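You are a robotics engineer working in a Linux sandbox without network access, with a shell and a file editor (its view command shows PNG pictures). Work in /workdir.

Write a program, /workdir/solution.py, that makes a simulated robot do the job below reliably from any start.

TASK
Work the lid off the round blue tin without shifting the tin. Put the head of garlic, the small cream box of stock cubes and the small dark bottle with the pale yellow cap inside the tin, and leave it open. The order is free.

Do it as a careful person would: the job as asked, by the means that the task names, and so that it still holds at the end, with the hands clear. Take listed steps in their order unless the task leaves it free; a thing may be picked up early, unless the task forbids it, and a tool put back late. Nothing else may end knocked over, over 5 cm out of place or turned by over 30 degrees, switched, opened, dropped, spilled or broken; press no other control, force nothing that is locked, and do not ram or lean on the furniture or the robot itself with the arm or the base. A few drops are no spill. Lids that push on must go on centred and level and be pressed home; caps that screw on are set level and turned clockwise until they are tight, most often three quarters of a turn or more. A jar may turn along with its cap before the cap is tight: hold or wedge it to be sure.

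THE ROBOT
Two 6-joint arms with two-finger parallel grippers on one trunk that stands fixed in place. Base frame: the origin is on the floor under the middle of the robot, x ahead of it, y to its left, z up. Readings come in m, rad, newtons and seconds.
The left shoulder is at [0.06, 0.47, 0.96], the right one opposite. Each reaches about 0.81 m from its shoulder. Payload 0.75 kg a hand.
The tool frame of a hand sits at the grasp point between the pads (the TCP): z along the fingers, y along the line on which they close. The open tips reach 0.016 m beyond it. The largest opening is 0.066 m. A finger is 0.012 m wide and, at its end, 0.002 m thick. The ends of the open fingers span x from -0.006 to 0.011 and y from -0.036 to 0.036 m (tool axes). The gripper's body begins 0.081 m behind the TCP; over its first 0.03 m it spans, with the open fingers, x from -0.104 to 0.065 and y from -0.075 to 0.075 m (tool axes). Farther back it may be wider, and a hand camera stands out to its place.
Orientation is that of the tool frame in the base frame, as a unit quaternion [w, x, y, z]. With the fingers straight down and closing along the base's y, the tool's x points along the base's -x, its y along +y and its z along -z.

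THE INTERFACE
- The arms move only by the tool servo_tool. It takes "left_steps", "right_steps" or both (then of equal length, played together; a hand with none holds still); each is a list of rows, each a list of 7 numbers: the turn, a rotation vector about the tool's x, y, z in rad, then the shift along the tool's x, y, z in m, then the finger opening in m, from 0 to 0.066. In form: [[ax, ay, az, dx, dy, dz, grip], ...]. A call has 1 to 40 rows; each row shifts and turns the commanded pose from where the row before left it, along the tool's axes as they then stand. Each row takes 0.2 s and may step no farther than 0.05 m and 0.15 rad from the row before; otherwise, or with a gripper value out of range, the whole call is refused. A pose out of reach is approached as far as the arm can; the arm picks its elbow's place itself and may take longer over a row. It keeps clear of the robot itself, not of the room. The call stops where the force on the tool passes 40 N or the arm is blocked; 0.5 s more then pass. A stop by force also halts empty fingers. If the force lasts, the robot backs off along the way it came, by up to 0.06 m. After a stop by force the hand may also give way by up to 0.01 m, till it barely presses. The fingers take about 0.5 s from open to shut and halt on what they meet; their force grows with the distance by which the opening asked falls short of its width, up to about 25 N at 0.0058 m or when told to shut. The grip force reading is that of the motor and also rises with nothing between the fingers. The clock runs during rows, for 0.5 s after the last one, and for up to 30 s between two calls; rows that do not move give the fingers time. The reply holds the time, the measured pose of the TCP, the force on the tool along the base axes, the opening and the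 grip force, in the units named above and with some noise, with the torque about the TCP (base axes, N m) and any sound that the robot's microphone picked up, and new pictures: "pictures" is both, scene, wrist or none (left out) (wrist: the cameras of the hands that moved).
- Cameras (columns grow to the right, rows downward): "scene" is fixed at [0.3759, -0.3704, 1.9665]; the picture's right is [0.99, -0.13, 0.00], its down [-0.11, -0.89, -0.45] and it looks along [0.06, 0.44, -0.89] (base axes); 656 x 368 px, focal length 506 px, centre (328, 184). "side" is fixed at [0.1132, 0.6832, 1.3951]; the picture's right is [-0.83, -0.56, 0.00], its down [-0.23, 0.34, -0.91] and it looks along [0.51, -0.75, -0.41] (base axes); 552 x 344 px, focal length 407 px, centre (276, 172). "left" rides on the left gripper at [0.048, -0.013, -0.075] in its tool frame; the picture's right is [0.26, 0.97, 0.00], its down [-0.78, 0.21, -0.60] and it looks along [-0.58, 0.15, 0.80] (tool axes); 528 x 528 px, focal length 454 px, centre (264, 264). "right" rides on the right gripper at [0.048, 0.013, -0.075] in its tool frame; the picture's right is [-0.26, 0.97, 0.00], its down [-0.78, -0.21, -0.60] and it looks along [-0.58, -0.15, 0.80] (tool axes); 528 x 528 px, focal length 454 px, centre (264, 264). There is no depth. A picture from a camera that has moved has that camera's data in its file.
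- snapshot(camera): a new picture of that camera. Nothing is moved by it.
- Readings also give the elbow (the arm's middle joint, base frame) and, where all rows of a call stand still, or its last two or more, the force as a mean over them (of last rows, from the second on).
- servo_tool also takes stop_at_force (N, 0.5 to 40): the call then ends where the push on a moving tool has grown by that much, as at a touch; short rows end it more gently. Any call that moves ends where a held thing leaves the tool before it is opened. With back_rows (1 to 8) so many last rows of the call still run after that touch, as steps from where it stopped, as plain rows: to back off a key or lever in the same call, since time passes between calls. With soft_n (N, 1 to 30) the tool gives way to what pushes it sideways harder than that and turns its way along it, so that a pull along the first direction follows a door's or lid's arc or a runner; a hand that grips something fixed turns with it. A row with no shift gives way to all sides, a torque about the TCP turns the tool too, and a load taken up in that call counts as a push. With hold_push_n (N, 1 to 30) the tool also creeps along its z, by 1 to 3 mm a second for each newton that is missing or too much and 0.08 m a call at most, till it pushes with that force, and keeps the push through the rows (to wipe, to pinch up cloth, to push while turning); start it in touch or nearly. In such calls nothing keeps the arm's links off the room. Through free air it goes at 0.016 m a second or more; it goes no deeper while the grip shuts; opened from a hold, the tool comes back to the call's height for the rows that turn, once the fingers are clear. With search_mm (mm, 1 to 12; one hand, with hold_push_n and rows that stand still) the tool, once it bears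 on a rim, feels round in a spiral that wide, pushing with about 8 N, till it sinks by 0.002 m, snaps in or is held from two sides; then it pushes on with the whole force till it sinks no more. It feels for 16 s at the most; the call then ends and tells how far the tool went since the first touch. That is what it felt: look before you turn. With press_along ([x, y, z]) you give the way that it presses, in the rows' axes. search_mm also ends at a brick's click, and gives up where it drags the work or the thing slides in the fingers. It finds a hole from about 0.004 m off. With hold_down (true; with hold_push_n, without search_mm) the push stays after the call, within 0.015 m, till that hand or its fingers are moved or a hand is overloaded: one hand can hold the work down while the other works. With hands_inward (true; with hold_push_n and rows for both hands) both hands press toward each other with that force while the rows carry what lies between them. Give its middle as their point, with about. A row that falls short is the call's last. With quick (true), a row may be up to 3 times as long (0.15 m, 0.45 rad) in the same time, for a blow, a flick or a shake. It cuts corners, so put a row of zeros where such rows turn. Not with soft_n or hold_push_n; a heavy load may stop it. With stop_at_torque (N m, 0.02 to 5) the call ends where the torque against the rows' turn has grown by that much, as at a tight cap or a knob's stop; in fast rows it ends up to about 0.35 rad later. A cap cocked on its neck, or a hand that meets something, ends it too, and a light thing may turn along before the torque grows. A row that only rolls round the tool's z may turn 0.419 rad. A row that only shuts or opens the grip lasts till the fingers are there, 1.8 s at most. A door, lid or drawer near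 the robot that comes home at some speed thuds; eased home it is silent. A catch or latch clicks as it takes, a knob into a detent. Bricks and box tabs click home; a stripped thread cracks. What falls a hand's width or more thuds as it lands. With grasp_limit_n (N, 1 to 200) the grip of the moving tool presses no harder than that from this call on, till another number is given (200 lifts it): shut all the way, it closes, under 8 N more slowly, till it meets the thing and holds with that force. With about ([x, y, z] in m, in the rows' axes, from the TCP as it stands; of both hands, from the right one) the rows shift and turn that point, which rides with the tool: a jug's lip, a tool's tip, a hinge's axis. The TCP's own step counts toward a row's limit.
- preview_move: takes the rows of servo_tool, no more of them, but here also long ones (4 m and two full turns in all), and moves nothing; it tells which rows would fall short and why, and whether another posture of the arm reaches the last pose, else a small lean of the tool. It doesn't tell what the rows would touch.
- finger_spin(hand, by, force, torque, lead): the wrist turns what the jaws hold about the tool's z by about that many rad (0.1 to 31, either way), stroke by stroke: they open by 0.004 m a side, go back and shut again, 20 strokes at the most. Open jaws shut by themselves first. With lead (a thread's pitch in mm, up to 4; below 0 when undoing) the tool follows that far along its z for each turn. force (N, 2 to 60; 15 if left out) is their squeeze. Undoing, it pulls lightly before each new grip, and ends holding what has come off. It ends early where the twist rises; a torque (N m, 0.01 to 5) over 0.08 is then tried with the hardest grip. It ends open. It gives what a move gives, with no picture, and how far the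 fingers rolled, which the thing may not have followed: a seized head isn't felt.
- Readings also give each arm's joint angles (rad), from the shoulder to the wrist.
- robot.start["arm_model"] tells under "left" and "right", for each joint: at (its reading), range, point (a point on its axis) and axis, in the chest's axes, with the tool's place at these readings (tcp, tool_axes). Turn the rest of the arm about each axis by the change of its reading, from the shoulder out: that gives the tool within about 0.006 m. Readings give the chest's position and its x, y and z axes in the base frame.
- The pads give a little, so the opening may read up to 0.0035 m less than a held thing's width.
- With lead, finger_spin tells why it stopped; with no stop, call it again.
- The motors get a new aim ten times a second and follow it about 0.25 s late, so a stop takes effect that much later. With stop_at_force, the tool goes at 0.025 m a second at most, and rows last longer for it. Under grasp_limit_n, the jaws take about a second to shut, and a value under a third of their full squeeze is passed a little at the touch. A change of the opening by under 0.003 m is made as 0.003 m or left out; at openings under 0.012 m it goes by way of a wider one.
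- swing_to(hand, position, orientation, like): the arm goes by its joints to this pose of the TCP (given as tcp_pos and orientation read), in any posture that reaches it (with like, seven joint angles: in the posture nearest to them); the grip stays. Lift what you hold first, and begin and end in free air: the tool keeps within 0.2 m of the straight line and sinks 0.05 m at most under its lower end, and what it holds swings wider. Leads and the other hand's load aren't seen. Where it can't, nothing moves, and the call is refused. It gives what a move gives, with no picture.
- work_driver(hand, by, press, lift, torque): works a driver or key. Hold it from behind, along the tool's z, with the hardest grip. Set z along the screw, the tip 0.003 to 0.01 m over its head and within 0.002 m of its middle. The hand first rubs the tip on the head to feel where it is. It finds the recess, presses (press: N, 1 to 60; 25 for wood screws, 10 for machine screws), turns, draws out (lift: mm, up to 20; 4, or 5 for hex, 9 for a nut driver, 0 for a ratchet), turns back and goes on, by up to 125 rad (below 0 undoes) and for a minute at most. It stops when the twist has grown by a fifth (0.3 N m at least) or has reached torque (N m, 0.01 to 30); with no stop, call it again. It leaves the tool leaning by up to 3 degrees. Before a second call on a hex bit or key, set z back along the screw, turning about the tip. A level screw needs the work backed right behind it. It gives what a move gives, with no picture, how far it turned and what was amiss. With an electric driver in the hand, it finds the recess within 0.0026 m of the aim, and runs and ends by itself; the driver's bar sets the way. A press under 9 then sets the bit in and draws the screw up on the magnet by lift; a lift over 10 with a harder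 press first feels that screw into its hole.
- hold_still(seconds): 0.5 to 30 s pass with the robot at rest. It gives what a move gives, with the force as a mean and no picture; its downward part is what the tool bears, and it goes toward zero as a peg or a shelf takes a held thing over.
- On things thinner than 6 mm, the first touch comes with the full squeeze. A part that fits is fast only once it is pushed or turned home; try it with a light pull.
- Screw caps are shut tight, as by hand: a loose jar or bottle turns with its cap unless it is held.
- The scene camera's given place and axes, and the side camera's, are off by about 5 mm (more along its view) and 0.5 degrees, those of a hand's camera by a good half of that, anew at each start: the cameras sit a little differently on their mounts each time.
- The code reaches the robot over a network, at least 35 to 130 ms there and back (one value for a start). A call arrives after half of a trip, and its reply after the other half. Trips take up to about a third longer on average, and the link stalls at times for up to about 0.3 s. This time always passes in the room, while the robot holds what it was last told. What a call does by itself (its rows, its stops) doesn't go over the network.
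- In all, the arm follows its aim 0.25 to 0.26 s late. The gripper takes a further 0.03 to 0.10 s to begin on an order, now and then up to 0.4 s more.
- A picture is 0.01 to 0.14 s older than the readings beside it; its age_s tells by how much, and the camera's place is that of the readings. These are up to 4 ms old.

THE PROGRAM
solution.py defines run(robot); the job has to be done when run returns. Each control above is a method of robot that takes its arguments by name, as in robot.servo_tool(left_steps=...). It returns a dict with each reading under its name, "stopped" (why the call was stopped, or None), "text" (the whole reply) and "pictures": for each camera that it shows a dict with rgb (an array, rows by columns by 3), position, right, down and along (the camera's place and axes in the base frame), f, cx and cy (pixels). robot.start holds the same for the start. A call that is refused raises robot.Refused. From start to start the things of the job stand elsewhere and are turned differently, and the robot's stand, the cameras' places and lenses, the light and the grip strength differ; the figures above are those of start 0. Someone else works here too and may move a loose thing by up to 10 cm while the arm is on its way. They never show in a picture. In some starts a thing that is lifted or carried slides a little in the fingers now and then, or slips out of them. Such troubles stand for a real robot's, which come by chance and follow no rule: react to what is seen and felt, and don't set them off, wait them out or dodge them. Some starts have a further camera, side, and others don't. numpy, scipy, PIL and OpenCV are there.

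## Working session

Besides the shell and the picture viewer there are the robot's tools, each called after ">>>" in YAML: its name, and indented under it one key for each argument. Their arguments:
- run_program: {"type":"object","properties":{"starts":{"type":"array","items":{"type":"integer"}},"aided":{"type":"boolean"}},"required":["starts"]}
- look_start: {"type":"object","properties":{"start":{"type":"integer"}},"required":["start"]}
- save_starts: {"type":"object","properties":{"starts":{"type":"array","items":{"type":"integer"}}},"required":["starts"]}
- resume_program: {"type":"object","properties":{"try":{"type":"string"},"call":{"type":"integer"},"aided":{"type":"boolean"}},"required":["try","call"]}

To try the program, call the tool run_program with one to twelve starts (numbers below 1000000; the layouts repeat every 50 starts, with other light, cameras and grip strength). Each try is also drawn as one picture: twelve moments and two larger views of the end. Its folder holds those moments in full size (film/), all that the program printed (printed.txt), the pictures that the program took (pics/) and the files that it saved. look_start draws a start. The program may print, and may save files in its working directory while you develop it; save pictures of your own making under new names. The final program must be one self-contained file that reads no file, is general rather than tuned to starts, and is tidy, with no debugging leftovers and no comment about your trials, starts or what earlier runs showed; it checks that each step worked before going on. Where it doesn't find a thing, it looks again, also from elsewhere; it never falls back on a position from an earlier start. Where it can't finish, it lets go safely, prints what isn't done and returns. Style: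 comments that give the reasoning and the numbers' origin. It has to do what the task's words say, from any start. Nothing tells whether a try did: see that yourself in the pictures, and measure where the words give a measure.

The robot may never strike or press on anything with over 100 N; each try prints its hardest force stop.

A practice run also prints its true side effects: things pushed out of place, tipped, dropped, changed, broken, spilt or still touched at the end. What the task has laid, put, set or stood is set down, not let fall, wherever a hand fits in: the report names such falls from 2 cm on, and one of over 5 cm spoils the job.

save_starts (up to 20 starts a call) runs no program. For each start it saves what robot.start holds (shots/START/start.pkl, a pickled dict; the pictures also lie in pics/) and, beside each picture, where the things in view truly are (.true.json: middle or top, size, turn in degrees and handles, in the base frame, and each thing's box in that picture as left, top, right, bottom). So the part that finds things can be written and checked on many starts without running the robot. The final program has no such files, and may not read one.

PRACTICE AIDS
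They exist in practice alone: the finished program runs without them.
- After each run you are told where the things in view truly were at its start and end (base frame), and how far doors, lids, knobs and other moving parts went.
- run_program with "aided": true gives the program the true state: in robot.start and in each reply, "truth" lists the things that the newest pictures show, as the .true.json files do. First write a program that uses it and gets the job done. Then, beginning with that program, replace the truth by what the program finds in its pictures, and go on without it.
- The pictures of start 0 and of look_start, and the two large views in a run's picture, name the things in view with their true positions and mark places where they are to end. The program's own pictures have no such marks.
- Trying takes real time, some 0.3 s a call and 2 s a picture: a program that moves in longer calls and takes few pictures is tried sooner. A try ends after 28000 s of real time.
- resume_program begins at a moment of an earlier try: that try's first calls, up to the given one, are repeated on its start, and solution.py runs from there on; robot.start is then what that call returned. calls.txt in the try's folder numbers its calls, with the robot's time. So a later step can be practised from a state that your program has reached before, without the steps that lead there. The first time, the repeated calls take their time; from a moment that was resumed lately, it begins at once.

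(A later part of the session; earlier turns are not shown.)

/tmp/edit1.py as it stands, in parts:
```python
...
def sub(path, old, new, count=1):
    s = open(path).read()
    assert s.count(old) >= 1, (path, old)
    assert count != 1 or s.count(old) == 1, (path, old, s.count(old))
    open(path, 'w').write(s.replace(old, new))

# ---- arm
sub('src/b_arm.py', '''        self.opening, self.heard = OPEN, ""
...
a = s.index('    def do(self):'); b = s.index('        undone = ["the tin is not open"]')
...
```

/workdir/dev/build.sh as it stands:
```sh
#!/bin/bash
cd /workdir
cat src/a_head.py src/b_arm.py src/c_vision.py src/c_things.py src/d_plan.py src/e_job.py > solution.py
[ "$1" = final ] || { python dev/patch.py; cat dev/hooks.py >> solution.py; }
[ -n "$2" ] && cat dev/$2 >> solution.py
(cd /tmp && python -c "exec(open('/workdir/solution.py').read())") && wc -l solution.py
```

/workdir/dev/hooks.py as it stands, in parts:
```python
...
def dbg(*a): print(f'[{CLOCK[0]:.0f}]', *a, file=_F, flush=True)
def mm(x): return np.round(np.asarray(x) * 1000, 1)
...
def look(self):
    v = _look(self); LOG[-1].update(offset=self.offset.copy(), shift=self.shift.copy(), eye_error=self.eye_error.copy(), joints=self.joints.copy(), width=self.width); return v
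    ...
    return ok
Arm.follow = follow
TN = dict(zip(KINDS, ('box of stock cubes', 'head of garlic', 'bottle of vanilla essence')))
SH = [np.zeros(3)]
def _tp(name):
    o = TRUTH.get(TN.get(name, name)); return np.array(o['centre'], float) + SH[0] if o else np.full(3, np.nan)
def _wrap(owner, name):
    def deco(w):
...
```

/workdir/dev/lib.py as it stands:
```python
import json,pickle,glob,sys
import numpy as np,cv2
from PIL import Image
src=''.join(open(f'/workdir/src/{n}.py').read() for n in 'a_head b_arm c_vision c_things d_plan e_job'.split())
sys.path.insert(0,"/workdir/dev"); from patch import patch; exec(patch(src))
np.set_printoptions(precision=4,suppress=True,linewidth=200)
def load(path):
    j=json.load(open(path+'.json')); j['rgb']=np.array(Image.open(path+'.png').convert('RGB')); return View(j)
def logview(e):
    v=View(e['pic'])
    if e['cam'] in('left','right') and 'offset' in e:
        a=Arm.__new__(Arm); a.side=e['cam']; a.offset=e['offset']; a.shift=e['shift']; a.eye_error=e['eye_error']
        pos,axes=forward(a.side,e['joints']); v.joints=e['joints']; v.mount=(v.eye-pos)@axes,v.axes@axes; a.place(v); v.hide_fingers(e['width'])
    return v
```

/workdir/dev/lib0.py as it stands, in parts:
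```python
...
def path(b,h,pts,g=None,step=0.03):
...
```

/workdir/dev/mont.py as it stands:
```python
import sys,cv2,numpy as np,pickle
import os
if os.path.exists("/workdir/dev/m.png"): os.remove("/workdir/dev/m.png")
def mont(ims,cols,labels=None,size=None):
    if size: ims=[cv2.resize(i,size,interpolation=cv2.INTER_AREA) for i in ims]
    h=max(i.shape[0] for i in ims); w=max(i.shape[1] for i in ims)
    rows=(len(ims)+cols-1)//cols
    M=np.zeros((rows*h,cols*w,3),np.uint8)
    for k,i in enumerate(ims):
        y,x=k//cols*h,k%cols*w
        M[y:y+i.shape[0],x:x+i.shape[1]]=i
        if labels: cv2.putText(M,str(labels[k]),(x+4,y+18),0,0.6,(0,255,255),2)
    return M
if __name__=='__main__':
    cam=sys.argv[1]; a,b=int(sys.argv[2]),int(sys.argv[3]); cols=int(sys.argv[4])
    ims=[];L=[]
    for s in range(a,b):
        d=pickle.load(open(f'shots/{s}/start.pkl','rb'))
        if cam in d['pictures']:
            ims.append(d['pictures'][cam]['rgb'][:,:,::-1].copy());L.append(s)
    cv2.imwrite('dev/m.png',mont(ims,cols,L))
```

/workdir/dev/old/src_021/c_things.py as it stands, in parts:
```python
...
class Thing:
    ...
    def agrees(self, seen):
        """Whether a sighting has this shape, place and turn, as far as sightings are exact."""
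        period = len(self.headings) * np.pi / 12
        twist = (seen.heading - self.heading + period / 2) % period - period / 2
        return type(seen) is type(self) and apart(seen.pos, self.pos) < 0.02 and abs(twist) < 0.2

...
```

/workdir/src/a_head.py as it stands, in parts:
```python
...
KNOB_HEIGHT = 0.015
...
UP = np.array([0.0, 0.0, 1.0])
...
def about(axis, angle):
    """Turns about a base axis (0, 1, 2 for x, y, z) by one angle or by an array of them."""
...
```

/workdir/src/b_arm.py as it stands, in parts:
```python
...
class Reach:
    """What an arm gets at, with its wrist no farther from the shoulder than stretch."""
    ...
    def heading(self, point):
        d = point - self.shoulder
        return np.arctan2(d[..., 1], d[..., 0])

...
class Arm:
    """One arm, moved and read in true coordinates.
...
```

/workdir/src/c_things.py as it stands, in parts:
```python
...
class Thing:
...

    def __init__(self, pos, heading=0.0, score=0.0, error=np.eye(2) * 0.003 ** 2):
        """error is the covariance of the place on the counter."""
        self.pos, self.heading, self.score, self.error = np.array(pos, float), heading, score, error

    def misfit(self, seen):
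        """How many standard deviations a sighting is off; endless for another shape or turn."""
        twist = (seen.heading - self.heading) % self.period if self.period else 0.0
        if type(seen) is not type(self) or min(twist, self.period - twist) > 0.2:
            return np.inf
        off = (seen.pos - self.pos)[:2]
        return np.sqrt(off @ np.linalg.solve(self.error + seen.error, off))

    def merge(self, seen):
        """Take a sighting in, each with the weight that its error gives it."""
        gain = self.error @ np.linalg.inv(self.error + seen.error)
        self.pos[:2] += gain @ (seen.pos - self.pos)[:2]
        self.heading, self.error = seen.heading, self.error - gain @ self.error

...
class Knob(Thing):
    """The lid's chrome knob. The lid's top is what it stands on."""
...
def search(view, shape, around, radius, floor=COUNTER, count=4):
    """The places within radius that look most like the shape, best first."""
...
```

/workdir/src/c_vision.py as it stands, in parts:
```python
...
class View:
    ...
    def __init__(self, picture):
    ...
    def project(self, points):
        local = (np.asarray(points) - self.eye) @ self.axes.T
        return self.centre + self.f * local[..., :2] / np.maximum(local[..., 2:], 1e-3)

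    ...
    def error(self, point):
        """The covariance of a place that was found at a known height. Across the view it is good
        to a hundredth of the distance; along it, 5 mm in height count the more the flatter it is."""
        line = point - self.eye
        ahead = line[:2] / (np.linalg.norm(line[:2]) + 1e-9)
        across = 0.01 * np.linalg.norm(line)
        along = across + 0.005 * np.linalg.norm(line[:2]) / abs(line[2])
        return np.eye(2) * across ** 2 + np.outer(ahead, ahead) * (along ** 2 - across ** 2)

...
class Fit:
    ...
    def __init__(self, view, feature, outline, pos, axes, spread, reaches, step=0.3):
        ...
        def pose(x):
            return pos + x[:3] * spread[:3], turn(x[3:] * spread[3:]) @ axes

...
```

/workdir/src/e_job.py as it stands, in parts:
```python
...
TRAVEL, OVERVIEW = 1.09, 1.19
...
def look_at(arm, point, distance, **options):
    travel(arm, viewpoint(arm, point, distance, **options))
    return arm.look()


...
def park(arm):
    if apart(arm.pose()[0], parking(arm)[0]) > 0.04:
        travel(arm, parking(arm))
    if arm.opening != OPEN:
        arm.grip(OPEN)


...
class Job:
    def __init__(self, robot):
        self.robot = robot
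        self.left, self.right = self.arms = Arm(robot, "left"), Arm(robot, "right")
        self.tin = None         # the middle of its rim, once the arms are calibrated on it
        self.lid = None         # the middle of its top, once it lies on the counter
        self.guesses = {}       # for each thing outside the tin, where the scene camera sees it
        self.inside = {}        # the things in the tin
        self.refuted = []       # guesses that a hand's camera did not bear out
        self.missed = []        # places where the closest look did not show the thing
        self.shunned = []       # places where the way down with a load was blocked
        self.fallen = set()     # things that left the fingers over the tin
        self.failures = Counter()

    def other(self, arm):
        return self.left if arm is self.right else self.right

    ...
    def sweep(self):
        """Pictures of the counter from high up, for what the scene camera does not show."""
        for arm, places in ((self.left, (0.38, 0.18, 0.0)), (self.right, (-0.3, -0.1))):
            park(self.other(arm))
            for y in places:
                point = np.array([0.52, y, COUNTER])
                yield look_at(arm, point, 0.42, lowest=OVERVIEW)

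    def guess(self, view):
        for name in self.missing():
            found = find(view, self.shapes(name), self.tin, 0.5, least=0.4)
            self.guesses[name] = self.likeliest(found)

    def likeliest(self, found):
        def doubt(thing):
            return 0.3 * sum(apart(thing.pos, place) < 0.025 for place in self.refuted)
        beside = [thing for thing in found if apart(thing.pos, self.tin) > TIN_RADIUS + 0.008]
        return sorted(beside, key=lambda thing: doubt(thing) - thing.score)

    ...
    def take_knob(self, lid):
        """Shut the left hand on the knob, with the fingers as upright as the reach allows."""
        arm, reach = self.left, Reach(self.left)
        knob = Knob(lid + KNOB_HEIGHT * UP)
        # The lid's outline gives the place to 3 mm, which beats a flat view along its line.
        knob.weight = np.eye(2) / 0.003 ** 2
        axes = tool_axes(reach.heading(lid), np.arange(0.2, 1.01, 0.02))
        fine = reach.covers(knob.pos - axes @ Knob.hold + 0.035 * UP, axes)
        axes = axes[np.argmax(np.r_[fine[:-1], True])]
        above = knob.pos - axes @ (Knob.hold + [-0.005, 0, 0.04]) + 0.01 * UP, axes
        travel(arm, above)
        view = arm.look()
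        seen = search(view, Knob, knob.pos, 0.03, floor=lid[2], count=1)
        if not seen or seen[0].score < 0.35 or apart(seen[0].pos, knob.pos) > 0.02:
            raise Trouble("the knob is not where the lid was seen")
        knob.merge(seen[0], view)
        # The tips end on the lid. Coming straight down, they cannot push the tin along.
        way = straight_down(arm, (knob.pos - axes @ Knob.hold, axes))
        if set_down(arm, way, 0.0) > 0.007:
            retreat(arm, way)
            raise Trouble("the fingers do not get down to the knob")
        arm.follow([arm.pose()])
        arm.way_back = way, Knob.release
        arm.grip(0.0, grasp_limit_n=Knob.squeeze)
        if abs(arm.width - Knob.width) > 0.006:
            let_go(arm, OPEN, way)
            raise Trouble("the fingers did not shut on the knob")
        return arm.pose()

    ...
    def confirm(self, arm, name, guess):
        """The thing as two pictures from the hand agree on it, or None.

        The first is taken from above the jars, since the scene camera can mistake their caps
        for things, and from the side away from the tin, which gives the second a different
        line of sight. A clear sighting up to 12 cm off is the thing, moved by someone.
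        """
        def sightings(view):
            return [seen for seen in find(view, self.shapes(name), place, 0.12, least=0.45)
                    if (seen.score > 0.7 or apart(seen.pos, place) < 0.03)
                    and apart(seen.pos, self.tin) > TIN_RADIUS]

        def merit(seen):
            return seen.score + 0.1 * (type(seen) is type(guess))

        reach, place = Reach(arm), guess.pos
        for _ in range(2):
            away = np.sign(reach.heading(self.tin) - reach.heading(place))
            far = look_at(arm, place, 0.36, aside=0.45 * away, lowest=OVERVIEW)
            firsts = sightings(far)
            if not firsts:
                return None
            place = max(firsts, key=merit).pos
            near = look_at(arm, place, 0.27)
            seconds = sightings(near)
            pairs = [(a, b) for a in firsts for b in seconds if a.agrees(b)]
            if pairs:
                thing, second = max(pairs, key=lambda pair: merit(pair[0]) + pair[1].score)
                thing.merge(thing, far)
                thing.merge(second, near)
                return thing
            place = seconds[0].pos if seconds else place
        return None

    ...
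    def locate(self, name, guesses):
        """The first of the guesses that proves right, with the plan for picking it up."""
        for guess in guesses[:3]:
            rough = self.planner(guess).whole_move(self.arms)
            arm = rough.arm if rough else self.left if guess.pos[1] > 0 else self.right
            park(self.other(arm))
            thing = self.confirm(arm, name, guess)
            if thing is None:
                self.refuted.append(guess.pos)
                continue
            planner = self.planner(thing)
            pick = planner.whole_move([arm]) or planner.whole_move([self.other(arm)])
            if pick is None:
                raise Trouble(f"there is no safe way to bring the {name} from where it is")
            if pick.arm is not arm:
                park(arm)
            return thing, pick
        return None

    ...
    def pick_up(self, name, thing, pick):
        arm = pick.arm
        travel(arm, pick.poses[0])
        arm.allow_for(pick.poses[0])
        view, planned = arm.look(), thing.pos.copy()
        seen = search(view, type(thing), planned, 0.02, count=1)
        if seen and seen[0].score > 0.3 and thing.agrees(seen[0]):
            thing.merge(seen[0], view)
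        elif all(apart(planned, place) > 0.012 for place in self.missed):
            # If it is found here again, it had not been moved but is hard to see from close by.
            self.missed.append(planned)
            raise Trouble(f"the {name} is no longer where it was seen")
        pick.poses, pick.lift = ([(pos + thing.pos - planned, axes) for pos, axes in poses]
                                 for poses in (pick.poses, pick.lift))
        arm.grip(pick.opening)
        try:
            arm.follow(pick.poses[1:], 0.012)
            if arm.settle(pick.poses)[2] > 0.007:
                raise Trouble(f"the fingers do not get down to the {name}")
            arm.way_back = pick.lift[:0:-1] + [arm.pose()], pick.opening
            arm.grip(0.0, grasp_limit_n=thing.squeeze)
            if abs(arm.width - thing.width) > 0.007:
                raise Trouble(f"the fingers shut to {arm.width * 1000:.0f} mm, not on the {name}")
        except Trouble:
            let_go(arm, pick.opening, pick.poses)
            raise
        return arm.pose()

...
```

```bash
cd /workdir; cat > /tmp/edit3.py <<'EOF'
exec(open('/tmp/edit1.py').read().split('# ---- arm')[0])
sub('src/c_things.py', '''    def __init__(self, pos, heading=0.0, score=0.0, error=np.eye(2) * 0.003 ** 2):
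        """error is the covariance of the place on the counter."""
        self.pos, self.heading, self.score, self.error = np.array(pos, float), heading, score, error
''', '''    def __init__(self, pos, heading=0.0, score=0.0, error=None):
        self.pos, self.heading, self.score = np.array(pos, float), heading, score
        self.error = error      # the covariance of its place as seen from above
''')
sub('src/c_vision.py', '''        """The covariance of a place that was found at a known height. Across the view it is good
        to a hundredth of the distance; along it, 5 mm in height count the more the flatter it is."""
''', '''        """The covariance of a place found at a known height. Across the view it is good to a
        hundredth of the distance; along it, 5 mm in height count the more the flatter it is."""
''')
sub('src/e_job.py', '''        knob = Knob(lid + KNOB_HEIGHT * UP)
        # The lid's outline gives the place to 3 mm, which beats a flat view along its line.
        knob.weight = np.eye(2) / 0.003 ** 2
''', '''        # The lid's outline gives the place to 3 mm, which beats a flat view along its line.
        knob = Knob(lid + KNOB_HEIGHT * UP, error=np.eye(2) * 0.003 ** 2)
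''')
sub('src/e_job.py', '''        view = arm.look()
        seen = search(view, Knob, knob.pos, 0.03, floor=lid[2], count=1)
''', '''        seen = search(arm.look(), Knob, knob.pos, 0.03, floor=lid[2], count=1)
''')
sub('src/e_job.py', '''        knob.merge(seen[0], view)''', '''        knob.merge(seen[0])''')
sub('src/e_job.py', '''        The first is taken from above the jars, since the scene camera can mistake their caps
        for things, and from the side away from the tin, which gives the second a different
        line of sight. A clear sighting up to 12 cm off is the thing, moved by someone.
''', '''        The first is taken from above the jars, since the scene camera can mistake their caps
        for things, and from the side away from the tin, which gives the second a different
        line of sight: a likeness at another height, as on a jar's label, shifts between the two.
        A clear sighting up to 12 cm off is the thing, moved by someone.
''')
sub('src/e_job.py', '''        reach, place = Reach(arm), guess.pos
        for _ in range(2):
            away = np.sign(reach.heading(self.tin) - reach.heading(place))
            far = look_at(arm, place, 0.36, aside=0.45 * away, lowest=OVERVIEW)
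            firsts = sightings(far)
            if not firsts:
                return None
            place = max(firsts, key=merit).pos
            near = look_at(arm, place, 0.27)
            seconds = sightings(near)
            pairs = [(a, b) for a in firsts for b in seconds if a.agrees(b)]
            if pairs:
                thing, second = max(pairs, key=lambda pair: merit(pair[0]) + pair[1].score)
                thing.merge(thing, far)
                thing.merge(second, near)
                return thing
''', '''        park(self.other(arm))
        reach, place = Reach(arm), guess.pos
        for _ in range(2):
            away = np.sign(reach.heading(self.tin) - reach.heading(place))
            firsts = sightings(look_at(arm, place, 0.36, aside=0.45 * away, lowest=OVERVIEW))
            if not firsts:
                return None
            place = max(firsts, key=merit).pos
            seconds = sightings(look_at(arm, place, 0.27))
            pairs = [(a, b) for a in firsts for b in seconds if a.misfit(b) < 1.8]
            if pairs:
                thing, second = max(pairs, key=lambda pair: merit(pair[0]) + pair[1].score)
                thing.merge(second)
                return thing
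''')
sub('src/e_job.py', '''            park(self.other(arm))
            thing = self.confirm(arm, name, guess)
            if thing is None:
''', '''            thing = self.confirm(arm, name, guess)
            if thing is None and guess.score > 0.65:
                # A jar may hide it from this hand.
                arm = self.other(arm)
                thing = self.confirm(arm, name, guess)
            if thing is None:
''')
sub('src/e_job.py', '''        view, planned = arm.look(), thing.pos.copy()
        seen = search(view, type(thing), planned, 0.02, count=1)
        if seen and seen[0].score > 0.3 and thing.agrees(seen[0]):
            thing.merge(seen[0], view)
''', '''        planned = thing.pos.copy()
        seen = search(arm.look(), type(thing), planned, 0.02, count=1)
        if seen and seen[0].score > 0.25 and thing.misfit(seen[0]) < 2.5:
            thing.merge(seen[0])
''')
sub('src/e_job.py', '''            if abs(arm.width - thing.width) > 0.007:
''', '''            if abs(arm.width - thing.width) > 0.007:
                self.refuted.append(planned)
''')
sub('src/e_job.py', '''# guesses that a hand's camera did not bear out''', '''# guesses that a hand's camera or fingers did not bear out''')
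EOF
python /tmp/edit3.py; grep -n "agrees\|\.weight" src/*.py dev/hooks.py; awk 'length>100{print FILENAME": "FNR": "length}' src/*.py
python - <<'EOF'
s=open('/workdir/dev/hooks.py').read()
s=s.replace("Arm.follow = follow\n","""Arm.follow = follow
_creep = Arm.creep
def creep(self, pose):
    _creep(self, pose); dbg('  cr', self.side[0], mm(pose[0]), 'err', mm(self.pose()[0] - pose[0]))
Arm.creep = creep
""")
open('/workdir/dev/hooks.py','w').write(s)
EOF
dev/build.sh
```

```text
1721 solution.py
```

>>> run_program:
  starts: [200,201,202,203,205,206,208,209,213,215]
  aided: true

```text
start 200: the program ran to its end; ended at 857 s after 445 calls; force stops 0; side effects: none; picture: runs/023_start200/film.png
truly, at the start (base frame, m): biscuit tin middle [0.49, 0.03, 0.952], turned -90.0 degrees; bottle of vanilla essence middle [0.748, 0.17, 0.965], turned 18.0 degrees; head of garlic middle [0.371, -0.126, 0.933], turned 113.0 degrees; box of stock cubes middle [0.407, 0.257, 0.935], turned -114.0 degrees; rice cooker lever middle [0.533, -0.362, 0.974], slid to -0.0 (shut 0.0, open 0.016); lid middle [0.49, 0.03, 0.998], turned -90.0 degrees; rice cooker lid middle [0.69, -0.34, 1.135], turned -90.0 degrees; rice cooker pot middle [0.69, -0.34, 1.033], turned -90.0 degrees; rice cooker middle [0.684, -0.341, 1.005], turned -82.0 degrees
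truly, at the end (base frame, m): biscuit tin middle [0.49, 0.03, 0.952], turned -90.0 degrees; bottle of vanilla essence middle [0.694, 0.117, 0.929], turned -29.0 degrees; head of garlic middle [0.522, -0.001, 0.937], turned 120.0 degrees; box of stock cubes middle [0.476, 0.062, 0.939], turned 124.0 degrees; rice cooker lever middle [0.533, -0.362, 0.974], slid to -0.0 (shut 0.0, open 0.016); lid middle [0.546, 0.47, 0.93], turned -45.0 degrees
truly, parts that move: rice cooker lever slides from 0 (shut) to 16 (open) mm: -0 at the start, -0 to -0 on the way, -0 at the end; third counter drawer slides from 0 (shut) to 370 (open) mm: 0 at the start, 0 to 0 on the way, 0 at the end; second counter drawer slides from 0 (shut) to 370 (open) mm: 0 at the start, 0 to 0 on the way, 0 at the end; fourth counter drawer slides from 0 (shut) to 370 (open) mm: 0 at the start, 0 to 0 on the way, 0 at the end
Trouble with the box of stock cubes: the fingers shut to 0 mm, not on the box of stock cubes.
Trouble with the small bottle: the left arm stopped: the held thing left the tool.
Trouble with the small bottle: it is nowhere to be seen.
Trouble with the small bottle: it is nowhere to be seen.
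Trouble with the small bottle: it is nowhere to be seen.
Trouble with the small bottle: it is nowhere to be seen.
Trouble with the small bottle: it is nowhere to be seen.
Not done: the small bottle is not in the tin.

start 201: the program ran to its end; ended at 360 s after 217 calls; force stops 0; side effects: none; picture: runs/023_start201/film.png
truly, at the start (base frame, m): biscuit tin middle [0.44, 0.08, 0.952], turned -90.0 degrees; bottle of vanilla essence middle [0.662, 0.217, 0.965], turned -179.0 degrees; head of garlic middle [0.357, -0.103, 0.933], turned 124.0 degrees; box of stock cubes middle [0.425, 0.311, 0.935], turned 15.0 degrees; lid middle [0.44, 0.08, 0.998], turned -90.0 degrees; rice cooker lever middle [0.483, -0.312, 0.974], slid to -0.0 (shut 0.0, open 0.016); rice cooker lid middle [0.64, -0.29, 1.135], turned -90.0 degrees; rice cooker pot middle [0.64, -0.29, 1.033], turned -90.0 degrees; rice cooker middle [0.634, -0.291, 1.005], turned -82.0 degrees
truly, at the end (base frame, m): biscuit tin middle [0.443, 0.084, 0.952], turned -91.0 degrees; bottle of vanilla essence middle [0.485, 0.087, 0.933], turned -161.0 degrees; head of garlic middle [0.454, 0.049, 0.936], turned -35.0 degrees; box of stock cubes middle [0.415, 0.121, 0.939], turned -84.0 degrees; lid middle [0.506, 0.563, 0.93], turned -33.0 degrees; rice cooker lever middle [0.483, -0.312, 0.974], slid to -0.0 (shut 0.0, open 0.016); rice cooker lid middle [0.64, -0.29, 1.135], turned -90.0 degrees
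truly, parts that move: rice cooker lever slides from 0 (shut) to 16 (open) mm: -0 at the start, -0 to -0 on the way, -0 at the end; third counter drawer slides from 0 (shut) to 370 (open) mm: 0 at the start, 0 to 0 on the way, 0 at the end; fourth counter drawer slides from 0 (shut) to 370 (open) mm: 0 at the start, 0 to 0 on the way, 0 at the end
Trouble with the head of garlic: the fingers shut to 1 mm, not on the head of garlic.
Trouble with the small bottle: the left arm stopped: the held thing left the tool.
Done.

start 202: the program ran to its end; ended at 295 s after 189 calls; force stops 0; side effects: none; picture: runs/023_start202/film.png
truly, at the start (base frame, m): biscuit tin middle [0.44, -0.12, 0.952], turned -90.0 degrees; bottle of vanilla essence middle [0.672, 0.048, 0.965], turned -104.0 degrees; head of garlic middle [0.32, -0.269, 0.933], turned 56.0 degrees; box of stock cubes middle [0.349, 0.181, 0.935], turned -135.0 degrees; lid middle [0.44, -0.12, 0.998], turned -90.0 degrees
truly, at the end (base frame, m): biscuit tin middle [0.441, -0.119, 0.952], turned -90.0 degrees; bottle of vanilla essence middle [0.5, -0.121, 0.969], turned -112.0 degrees; head of garlic middle [0.414, -0.164, 0.937], turned 48.0 degrees; box of stock cubes middle [0.452, -0.081, 0.929], turned -112.0 degrees; rice cooker lever middle [0.483, -0.512, 0.974], slid to -0.0 (shut 0.0, open 0.016); lid middle [0.508, 0.398, 0.93], turned -52.0 degrees; rice cooker lid middle [0.64, -0.49, 1.135], turned -90.0 degrees; rice cooker pot middle [0.64, -0.49, 1.033], turned -90.0 degrees; rice cooker middle [0.634, -0.491, 1.005], turned -82.0 degrees
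truly, parts that move: rice cooker lever slides from 0 (shut) to 16 (open) mm: -0 at the start, -0 to -0 on the way, -0 at the end; third counter drawer slides from 0 (shut) to 370 (open) mm: 0 at the start, 0 to 0 on the way, 0 at the end; second counter drawer slides from 0 (shut) to 370 (open) mm: 0 at the start, 0 to 0 on the way, 0 at the end
Trouble with the box of stock cubes: the box of stock cubes is no longer where it was seen.
Trouble with the box of stock cubes: the right arm stopped: the held thing left the tool.
Done.

start 203: the program ran to its end; ended at 236 s after 165 calls; force stops 0; side effects: none; picture: runs/023_start203/film.png
truly, at the start (base frame, m): biscuit tin middle [0.49, -0.07, 0.952], turned -90.0 degrees; bottle of vanilla essence middle [0.659, 0.102, 0.965], turned 124.0 degrees; head of garlic middle [0.371, -0.268, 0.933], turned -132.0 degrees; box of stock cubes middle [0.587, 0.183, 0.935], turned 137.0 degrees; lid middle [0.49, -0.07, 0.998], turned -90.0 degrees
truly, at the end (base frame, m): biscuit tin middle [0.487, -0.067, 0.952], turned -91.0 degrees; bottle of vanilla essence middle [0.537, -0.083, 0.969], turned 123.0 degrees; head of garlic middle [0.467, -0.106, 0.937], turned -97.0 degrees; box of stock cubes middle [0.468, -0.042, 0.939], turned 128.0 degrees; rice cooker lever middle [0.533, -0.462, 0.974], slid to -0.0 (shut 0.0, open 0.016); lid middle [0.546, 0.45, 0.93], turned -50.0 degrees; rice cooker lid middle [0.69, -0.44, 1.135], turned -90.0 degrees
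truly, parts that move: rice cooker lever slides from 0 (shut) to 16 (open) mm: -0 at the start, -0 to -0 on the way, -0 at the end; third counter drawer slides from 0 (shut) to 370 (open) mm: 0 at the start, 0 to 0 on the way, 0 at the end
Done.

start 205: the program ran to its end; ended at 237 s after 160 calls; force stops 0; side effects: none; picture: runs/023_start205/film.png
truly, at the start (base frame, m): biscuit tin middle [0.44, -0.07, 0.952], turned -90.0 degrees; bottle of vanilla essence middle [0.601, 0.017, 0.965], turned -36.0 degrees; head of garlic middle [0.342, -0.326, 0.933], turned 54.0 degrees; box of stock cubes middle [0.439, 0.135, 0.935], turned -151.0 degrees; lid middle [0.44, -0.07, 0.998], turned -90.0 degrees; rice cooker lever middle [0.483, -0.462, 0.974], slid to -0.0 (shut 0.0, open 0.016); rice cooker lid middle [0.64, -0.44, 1.135], turned -90.0 degrees
truly, at the end (base frame, m): biscuit tin middle [0.442, -0.069, 0.952], turned -90.0 degrees; bottle of vanilla essence middle [0.493, -0.07, 0.969], turned -33.0 degrees; head of garlic middle [0.424, -0.11, 0.937], turned 106.0 degrees; box of stock cubes middle [0.428, -0.038, 0.939], turned 114.0 degrees; rice cooker lever middle [0.483, -0.462, 0.974], slid to -0.0 (shut 0.0, open 0.016); lid middle [0.507, 0.387, 0.93], turned -46.0 degrees; rice cooker lid middle [0.64, -0.44, 1.135], turned -90.0 degrees; rice cooker pot middle [0.64, -0.44, 1.033], turned -90.0 degrees; rice cooker middle [0.634, -0.441, 1.005], turned -82.0 degrees
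truly, parts that move: rice cooker lever slides from 0 (shut) to 16 (open) mm: -0 at the start, -0 to -0 on the way, -0 at the end; fourth counter drawer slides from 0 (shut) to 370 (open) mm: 0 at the start, 0 to 0 on the way, 0 at the end; third counter drawer slides from 0 (shut) to 370 (open) mm: 0 at the start, 0 to 0 on the way, 0 at the end
Done.

start 206: the program ran to its end; ended at 247 s after 162 calls; force stops 0; side effects: none; picture: runs/023_start206/film.png
truly, at the start (base frame, m): biscuit tin middle [0.44, -0.07, 0.952], turned -90.0 degrees; bottle of vanilla essence middle [0.618, 0.073, 0.965], turned 58.0 degrees; head of garlic middle [0.394, -0.297, 0.933], turned 177.0 degrees; box of stock cubes middle [0.368, 0.167, 0.935], turned 32.0 degrees; lid middle [0.44, -0.07, 0.998], turned -90.0 degrees; rice cooker lever middle [0.483, -0.462, 0.974], slid to -0.0 (shut 0.0, open 0.016); rice cooker lid middle [0.64, -0.44, 1.135], turned -90.0 degrees; jar of honey middle [0.68, -0.11, 0.962], turned -75.0 degrees
truly, at the end (base frame, m): biscuit tin middle [0.441, -0.067, 0.952], turned -90.0 degrees; bottle of vanilla essence middle [0.5, -0.069, 0.969], turned 71.0 degrees; head of garlic middle [0.425, -0.109, 0.937], turned -160.0 degrees; box of stock cubes middle [0.426, -0.033, 0.939], turned -65.0 degrees; rice cooker lever middle [0.483, -0.462, 0.974], slid to -0.0 (shut 0.0, open 0.016); lid middle [0.509, 0.391, 0.93], turned -45.0 degrees; rice cooker lid middle [0.64, -0.44, 1.135], turned -90.0 degrees; rice cooker pot middle [0.64, -0.44, 1.033], turned -90.0 degrees; rice cooker middle [0.634, -0.441, 1.005], turned -82.0 degrees
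truly, parts that move: rice cooker lever slides from 0 (shut) to 16 (open) mm: -0 at the start, -0 to -0 on the way, -0 at the end; second counter drawer slides from 0 (shut) to 370 (open) mm: 0 at the start, 0 to 0 on the way, 0 at the end; third counter drawer slides from 0 (shut) to 370 (open) mm: 0 at the start, 0 to 0 on the way, 0 at the end
Done.

start 208: the program ran to its end; ended at 269 s after 176 calls; force stops 0; side effects: none; picture: runs/023_start208/film.png
truly, at the start (base frame, m): biscuit tin middle [0.54, -0.02, 0.952], turned -90.0 degrees; bottle of vanilla essence middle [0.724, 0.185, 0.965], turned -46.0 degrees; head of garlic middle [0.517, -0.21, 0.933], turned -176.0 degrees; box of stock cubes middle [0.583, 0.179, 0.935], turned 124.0 degrees; lid middle [0.54, -0.02, 0.998], turned -90.0 degrees
truly, at the end (base frame, m): biscuit tin middle [0.541, -0.022, 0.952], turned -89.0 degrees; bottle of vanilla essence middle [0.588, -0.034, 0.969], turned -58.0 degrees; head of garlic middle [0.505, -0.054, 0.937], turned -144.0 degrees; box of stock cubes middle [0.52, 0.001, 0.939], turned 135.0 degrees; rice cooker lever middle [0.583, -0.412, 0.974], slid to -0.0 (shut 0.0, open 0.016); lid middle [0.603, 0.439, 0.93], turned -56.0 degrees
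truly, parts that move: rice cooker lever slides from 0 (shut) to 16 (open) mm: -0 at the start, -0 to -0 on the way, -0 at the end; third counter drawer slides from 0 (shut) to 370 (open) mm: 0 at the start, 0 to 0 on the way, 0 at the end; second counter drawer slides from 0 (shut) to 370 (open) mm: 0 at the start, 0 to 0 on the way, 0 at the end
Trouble with the box of stock cubes: the left arm stopped: the held thing left the tool.
Done.

start 209: the program ran to its end; ended at 232 s after 159 calls; force stops 0; side effects: none; picture: runs/023_start209/film.png
truly, at the start (base frame, m): biscuit tin middle [0.44, -0.07, 0.952], turned -90.0 degrees; bottle of vanilla essence middle [0.646, 0.113, 0.965], turned -108.0 degrees; head of garlic middle [0.312, -0.258, 0.933], turned -65.0 degrees; box of stock cubes middle [0.432, 0.25, 0.935], turned 43.0 degrees; lid middle [0.44, -0.07, 0.998], turned -90.0 degrees
truly, at the end (base frame, m): biscuit tin middle [0.441, -0.069, 0.952], turned -90.0 degrees; bottle of vanilla essence middle [0.481, -0.081, 0.969], turned -131.0 degrees; head of garlic middle [0.427, -0.113, 0.937], turned -53.0 degrees; box of stock cubes middle [0.421, -0.041, 0.939], turned -55.0 degrees; lid middle [0.424, 0.468, 0.93], turned -34.0 degrees; rice cooker lever middle [0.483, -0.462, 0.974], slid to -0.0 (shut 0.0, open 0.016); rice cooker lid middle [0.64, -0.44, 1.135], turned -90.0 degrees; rice cooker pot middle [0.64, -0.44, 1.033], turned -90.0 degrees; rice cooker middle [0.634, -0.441, 1.005], turned -82.0 degrees
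truly, parts that move: rice cooker lever slides from 0 (shut) to 16 (open) mm: -0 at the start, -0 to -0 on the way, -0 at the end; third counter drawer slides from 0 (shut) to 370 (open) mm: 0 at the start, 0 to 0 on the way, 0 at the end; second counter drawer slides from 0 (shut) to 370 (open) mm: 0 at the start, 0 to 0 on the way, 0 at the end
Done.

start 213: the program ran to its end; ended at 232 s after 168 calls; force stops 0; side effects: none; picture: runs/023_start213/film.png
truly, at the start (base frame, m): biscuit tin middle [0.44, 0.08, 0.952], turned -90.0 degrees; bottle of vanilla essence middle [0.592, 0.202, 0.965], turned -84.0 degrees; head of garlic middle [0.427, -0.089, 0.933], turned 33.0 degrees; box of stock cubes middle [0.484, 0.234, 0.935], turned -73.0 degrees; lid middle [0.44, 0.08, 0.998], turned -90.0 degrees; rice cooker lever middle [0.483, -0.312, 0.974], slid to -0.0 (shut 0.0, open 0.016); rice cooker lid middle [0.64, -0.29, 1.135], turned -90.0 degrees; rice cooker pot middle [0.64, -0.29, 1.033], turned -90.0 degrees; rice cooker middle [0.634, -0.291, 1.005], turned -82.0 degrees; cumin jar middle [0.68, 0.12, 0.955], turned -75.0 degrees
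truly, at the end (base frame, m): biscuit tin middle [0.44, 0.082, 0.952], turned -90.0 degrees; bottle of vanilla essence middle [0.503, 0.079, 0.969], turned -88.0 degrees; head of garlic middle [0.451, 0.021, 0.937], turned -21.0 degrees; box of stock cubes middle [0.431, 0.111, 0.939], turned -56.0 degrees; lid middle [0.503, 0.501, 0.93], turned -40.0 degrees; rice cooker lever middle [0.483, -0.312, 0.974], slid to -0.0 (shut 0.0, open 0.016); rice cooker lid middle [0.64, -0.29, 1.135], turned -90.0 degrees
truly, parts that move: rice cooker lever slides from 0 (shut) to 16 (open) mm: -0 at the start, -0 to -0 on the way, -0 at the end; third counter drawer slides from 0 (shut) to 370 (open) mm: 0 at the start, 0 to 0 on the way, 0 at the end; second counter drawer slides from 0 (shut) to 370 (open) mm: 0 at the start, 0 to 0 on the way, 0 at the end; first counter drawer slides from 0 (shut) to 370 (open) mm: 0 at the start, 0 to 0 on the way, 0 at the end; fourth counter drawer slides from 0 (shut) to 370 (open) mm: 0 at the start, 0 to 0 on the way, 0 at the end
Done.

start 215: the program ran to its end; ended at 239 s after 164 calls; force stops 0; side effects: none; picture: runs/023_start215/film.png
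truly, at the start (base frame, m): biscuit tin middle [0.44, 0.08, 0.952], turned -90.0 degrees; bottle of vanilla essence middle [0.564, 0.249, 0.965], turned -37.0 degrees; head of garlic middle [0.397, -0.17, 0.933], turned -140.0 degrees; box of stock cubes middle [0.329, 0.235, 0.935], turned -3.0 degrees; lid middle [0.44, 0.08, 0.998], turned -90.0 degrees; rice cooker lever middle [0.483, -0.312, 0.974], slid to -0.0 (shut 0.0, open 0.016); rice cooker lid middle [0.64, -0.29, 1.135], turned -90.0 degrees; rice cooker pot middle [0.64, -0.29, 1.033], turned -90.0 degrees; rice cooker middle [0.634, -0.291, 1.005], turned -82.0 degrees
truly, at the end (base frame, m): biscuit tin middle [0.44, 0.082, 0.952], turned -90.0 degrees; bottle of vanilla essence middle [0.495, 0.079, 0.969], turned -38.0 degrees; head of garlic middle [0.462, 0.016, 0.936], turned -157.0 degrees; box of stock cubes middle [0.426, 0.111, 0.939], turned -56.0 degrees; lid middle [0.494, 0.482, 0.929], turned -44.0 degrees; rice cooker lever middle [0.483, -0.312, 0.974], slid to -0.0 (shut 0.0, open 0.016); rice cooker lid middle [0.64, -0.29, 1.135], turned -90.0 degrees
truly, parts that move: rice cooker lever slides from 0 (shut) to 16 (open) mm: -0 at the start, -0 to -0 on the way, -0 at the end; third counter drawer slides from 0 (shut) to 370 (open) mm: 0 at the start, 0 to 0 on the way, 0 at the end; second counter drawer slides from 0 (shut) to 370 (open) mm: 0 at the start, 0 to 0 on the way, 0 at the end; fourth counter drawer slides from 0 (shut) to 370 (open) mm: 0 at the start, 0 to 0 on the way, 0 at the end
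Done.
```

```bash
cd /workdir; grep -n "PRINT" runs/023_start200/dbg.txt | head -3; awk '/held thing left the tool\./{p=1} p' runs/023_start200/dbg.txt | grep -v " go \| grip " | head -42 | cut -c1-170; for s in 200 201; do grep -B12 "fingers shut" runs/023_start$s/dbg.txt | cut -c1-150; done
```

```text
72:[113] PRINT Trouble with the box of stock cubes: the fingers shut to 0 mm, not on the box of stock cubes.
180:[252] PRINT Trouble with the small bottle: the left arm stopped: the held thing left the tool.
256:[364] PRINT Trouble with the small bottle: it is nowhere to be seen.
[252] PRINT Trouble with the small bottle: the left arm stopped: the held thing left the tool.
[257]   tin 31 1.0 [0.8 0.3 0. ] blue 0.0
[257]   see 31 Bottle 0.5 [(0.66, [-18.8, -31.2]), (0.23, [-211.2, -98.1]), (0.17, [-208.2, 8.1])]
[257]   see 31 LyingBottle 0.5 [(0.85, [2.1, 2.8]), (0.2, [25.9, 57.9]), (0.17, [104.3, 80.2])]
[264]   see 32 Bottle 0.12 [(0.41, [-32.6, 73.4]), (0.39, [64.9, 40.6]), (0.21, [38.0, 3.0])]
[264]   see 32 LyingBottle 0.12 [(0.57, [-7.7, 3.3]), (0.35, [-9.0, -26.1]), (0.3, [23.4, -15.5])]
[267]   see 33 Bottle 0.12 [(0.51, [38.7, 16.6]), (0.4, [-48.9, 43.9]), (0.37, [19.6, -13.5])]
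[267]   see 33 LyingBottle 0.12 [(0.68, [-15.9, 8.1]), (0.39, [-59.8, 19.6]), (0.36, [29.5, 52.1])]
[270]   see 34 Bottle 0.12 [(0.39, [-34.3, 71.2]), (0.38, [64.8, 39.9]), (0.21, [35.8, -0.3])]
[270]   see 34 LyingBottle 0.12 [(0.59, [-7.6, 2.9]), (0.35, [-8.6, -26.7]), (0.32, [23.4, -15.4])]
[272]   see 35 Bottle 0.12 [(0.51, [36.4, 16.6]), (0.4, [19.3, -13.6]), (0.37, [-52.7, 43.2])]
[272]   see 35 LyingBottle 0.12 [(0.67, [-16.2, 8.1]), (0.33, [-12.2, -88.6]), (0.3, [30.4, 53.0])]
[280]   see 36 Bottle 0.12 [(0.36, [-48.3, -98.5]), (0.18, [82.5, 21.2])]
[280]   see 36 LyingBottle 0.12 [(0.79, [3.6, 1.5]), (0.21, [30.4, -47.4]), (0.17, [39.9, 2.5])]
[283]   see 37 Bottle 0.12 [(0.49, [10.9, -64.3]), (0.36, [-15.1, 17.9]), (0.17, [-30.2, -99.4])]
[283]   see 37 LyingBottle 0.12 [(0.51, [41.1, -70.9]), (0.51, [47.7, -31.1]), (0.43, [60.3, 5.1])]
[286]   see 38 Bottle 0.12 [(0.37, [-47.8, -99.4]), (0.19, [82.2, 18.3]), (0.17, [44.1, 26.7])]
[286]   see 38 LyingBottle 0.12 [(0.8, [4.1, 1.2]), (0.2, [30.5, -46.4]), (0.1, [69.7, 43.2])]
[289]   see 39 Bottle 0.12 [(0.48, [9.4, -64.9]), (0.37, [-15.1, 16.4]), (0.19, [-20.7, -102.4])]
[289]   see 39 LyingBottle 0.12 [(0.56, [63.9, -28.8]), (0.52, [41.1, -70.5]), (0.44, [53.7, 35.9])]
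[297]   see 40 Bottle 0.12 [(0.33, [65.7, 38.1]), (0.31, [-34.2, 67.7]), (0.22, [41.1, 1.4])]
[297]   see 40 LyingBottle 0.12 [(0.5, [-6.8, 0.6]), (0.29, [24.9, -15.4]), (0.28, [-7.3, -27.4])]
[305]   see 41 Bottle 0.12 [(0.38, [-51.7, -100.2]), (0.17, [82.4, 20.4])]
[305]   see 41 LyingBottle 0.12 [(0.76, [3.9, 0.8]), (0.25, [11.3, -141.1]), (0.2, [40.9, 2.6])]
[307]   see 42 Bottle 0.12 [(0.51, [10.8, -64.4]), (0.35, [-14.6, 23.1]), (0.16, [-20.9, -101.6])]
[307]   see 42 LyingBottle 0.12 [(0.62, [63.4, -28.9]), (0.49, [40.7, -70.9]), (0.42, [58.7, 3.9])]
[310]   see 43 Bottle 0.12 [(0.39, [-49.1, -99.4]), (0.2, [82.8, 18.1])]
[310]   see 43 LyingBottle 0.12 [(0.78, [3.9, 1.1]), (0.24, [61.6, 23.1]), (0.19, [30.2, -48.7])]
[313]   see 44 Bottle 0.12 [(0.5, [11.0, -64.5]), (0.41, [-14.3, 17.4]), (0.18, [-45.7, -13.9])]
[313]   see 44 LyingBottle 0.12 [(0.58, [64.5, -28.5]), (0.47, [40.9, -70.6]), (0.47, [59.1, 3.8])]
[320]   see 45 Bottle 0.5 [(0.36, [96.0, 87.3]), (0.31, [38.5, 164.5]), (0.17, [40.0, 133.3])]
[320]   see 45 LyingBottle 0.5 [(0.25, [97.6, 82.3]), (0.19, [105.4, 124.7]), (0.19, [89.9, 153.4])]
[325]   see 46 Bottle 0.5 [(0.36, [30.8, -22.0]), (0.35, [49.5, 13.9]), (0.28, [95.5, 82.6])]
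[325]   see 46 LyingBottle 0.5 [(0.79, [-19.2, 8.7]), (0.36, [-4.7, -93.9]), (0.28, [31.5, 49.4])]
[330]   see 47 Bottle 0.5 [(0.18, [-129.7, -24.3]), (0.17, [-264.1, -18.2]), (0.17, [-80.0, -252.2])]
[330]   see 47 LyingBottle 0.5 [(0.24, [6.2, -127.0]), (0.16, [-39.2, -2.2]), (0.15, [-9.4, 4.3])]
[339]   see 48 Bottle 0.5 [(0.58, [26.6, -222.7]), (0.28, [-109.3, -463.5]), (0.21, [-105.2, -492.0])]
[339]   see 48 LyingBottle 0.5 [(0.32, [-124.0, -434.6]), (0.28, [-111.2, -522.9]), (0.15, [-120.3, -485.7])]
[344]   see 49 Bottle 0.5 [(0.64, [24.0, -206.4]), (0.37, [-117.7, -116.5]), (0.28, [-233.9, -122.3])]
[344]   see 49 LyingBottle 0.5 [(0.8, [0.1, 1.3]), (0.6, [39.2, 48.2]), (0.46, [99.9, 105.8])]
[350]   see 50 Bottle 0.12 [(0.37, [-45.8, -110.3]), (0.21, [-12.6, -219.1])]
[350]   see 50 LyingBottle 0.12 [(0.19, [13.3, -142.9]), (0.19, [-14.5, -107.8]), (0.15, [50.3, -197.6])]
[92]   go l [ 331.8  279.  1097.5] tilt 6 err [-1.  -2.3 -0.1] [-0.2  0.1 -0.1] trim [ 0.9  1.4 -3.3] w 0.0659
[92]   see 13 Box 0.12 [(1.0, [2.1, 0.3]), (0.35, [-7.8, 27.9]), (0.3, [-25.3, -12.8])]
[92] PICK box of stock cubes left cost 1.7 gap 27.3 open 58.0 err [ 1.8  0.3 -0. ]
[99]   go l [ 393.4  219.7 1019.4] tilt 17 err [-2.  -2.9  3.2] [-0.1  0.4 -0.1] trim [ 0.9  1.4 -3.3] w 0.0659
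[99]   see 14 Box 0.02 [(1.0, [1.4, -0.5])]
[100]   grip l 0.057999999999999996 0.058
[103]   go l [407.4 250.1 951.3] tilt 17 err [ 1.5  3.  -1.8] [-0.2 -0.2  0. ] trim [-1.2 -1.5 -0. ] w 0.058
[105]   go l [407.4 250.1 951.3] tilt 17 err [-1.1  0.  -2. ] [-0.1  0.3  0.2] trim [ 0.3  1.5 -1.9] w 0.058
[108]   grip l 0.0 0.0
[109]   go l [406.8 250.6 948.5] tilt 17 err [ 0.3 -0.3 -1.6] [-0.   0.  -0.1] trim [ 0.3  1.5 -1.9] w 0.0
[111]   grip l 0.057999999999999996 0.0582
[113]   go l [ 393.2  219.6 1019.4] tilt 17 err [ 0.6 -1.6  0.2] [-0.2 -0.1 -0.1] trim [ 0.3  1.5 -1.9] w 0.0582
[113] PRINT Trouble with the box of stock cubes: the fingers shut to 0 mm, not on the box of stock cubes.
[149]   go l [ 303.3  -29.5 1078.7] tilt 16 err [-4.3 -1.7 -2.1] [-0.  -0.6  0. ] trim [ 0.5  0.9 -6. ] w 0.066
[149]   see 19 Garlic 0.12 [(0.93, [4.0, -5.3]), (0.33, [-56.1, 13.9]), (0.33, [-113.1, -11.2])]
[149] PICK head of garlic left cost 1.0 gap 12.0 open 66.0 err [ 3.7 -5.1  0. ]
[153]   go l [333.8 -84.3 996.4] tilt 29 err [-4.3  0.1 -5.2] [ 0.3 -0.4 -0.2] trim [ 0.5  0.9 -6. ] w 0.066
[153]   see 20 Garlic 0.02 [(0.26, [-77.1, 53.7])]
[154]   grip l 0.066 0.066
[156]   go l [ 366.6 -121.   936.3] tilt 29 err [4.1 1.  2.3] [0.  0.1 0. ] trim [ -3.9   1.  -11.2] w 0.066
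[159]   go l [ 366.6 -121.   936.3] tilt 29 err [-0.1 -0.1 -0.6] [ 0.2 -0.3  0.1] trim [ 0.2  2.  -8.9] w 0.066
[162]   grip l 0.0 0.0006
[164]   go l [ 368.  -122.8  934.5] tilt 29 err [-0.1 -0.2  0.4] [-0.  -0.  -0.1] trim [ 0.2  2.  -8.9] w 0.0006
[165]   grip l 0.066 0.0657
[167]   go l [334.  -87.9 996.4] tilt 29 err [ 0.2 -1.5 -2.2] [ 0.1 -0.3 -0. ] trim [ 0.2  2.  -8.9] w 0.0657
[167] PRINT Trouble with the head of garlic: the fingers shut to 1 mm, not on the head of garlic.
```

```bash
cd /workdir; sed -i 's/seen\[0\].score > 0.25 and thing.misfit/seen[0].score > 0.3 and thing.misfit/' src/e_job.py
cat > dev/t31.py <<'EOF'
import sys; sys.path.insert(0,'/workdir/dev')
from lib import *
from mont import mont
L=pickle.load(open(f'/workdir/runs/{sys.argv[1]}/log.pkl','rb')); ims=[];lab=[]
for i in map(int,sys.argv[2].split(',')):
    e=L[i]; v=logview(e); t=e['T'].get('bottle of vanilla essence') or t; c=np.array(t['centre'])
    s=search(v,LyingBottle,c,0.03,count=1)
    p=v.project(c); h=int(0.11*v.f/np.linalg.norm(c-v.eye)); k=420/(2*h)
    M=np.array([[k,0,210-k*p[0]],[0,k,210-k*p[1]]]); im=cv2.warpAffine(v.rgb[:,:,::-1].copy(),M,(420,420),flags=cv2.INTER_CUBIC)
    if s:
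        for x in (-0.055,-0.038,0.010,0.022,0.049):
            r=0.019 if x<0.03 else 0.0105
            ring=s[0].pos+np.array([[x,r*np.cos(a),r*np.sin(a)] for a in np.linspace(0,np.pi,15)])@about(2,s[0].heading).T
            cv2.polylines(im,[(v.project(ring)@M[:,:2].T+M[:,2]).astype(np.int32)],False,(0,255,0),1)
    ims.append(im); lab.append(f"{i} {e['cam'][0]} {s[0].score:.2f} {np.degrees(s[0].heading):.0f}" if s else str(i))
cv2.imwrite('/workdir/dev/m.png',mont(ims,3,lab))
EOF
python dev/t31.py 023_start200 31,32,33,36,37,46
```

```text
(no output)
```

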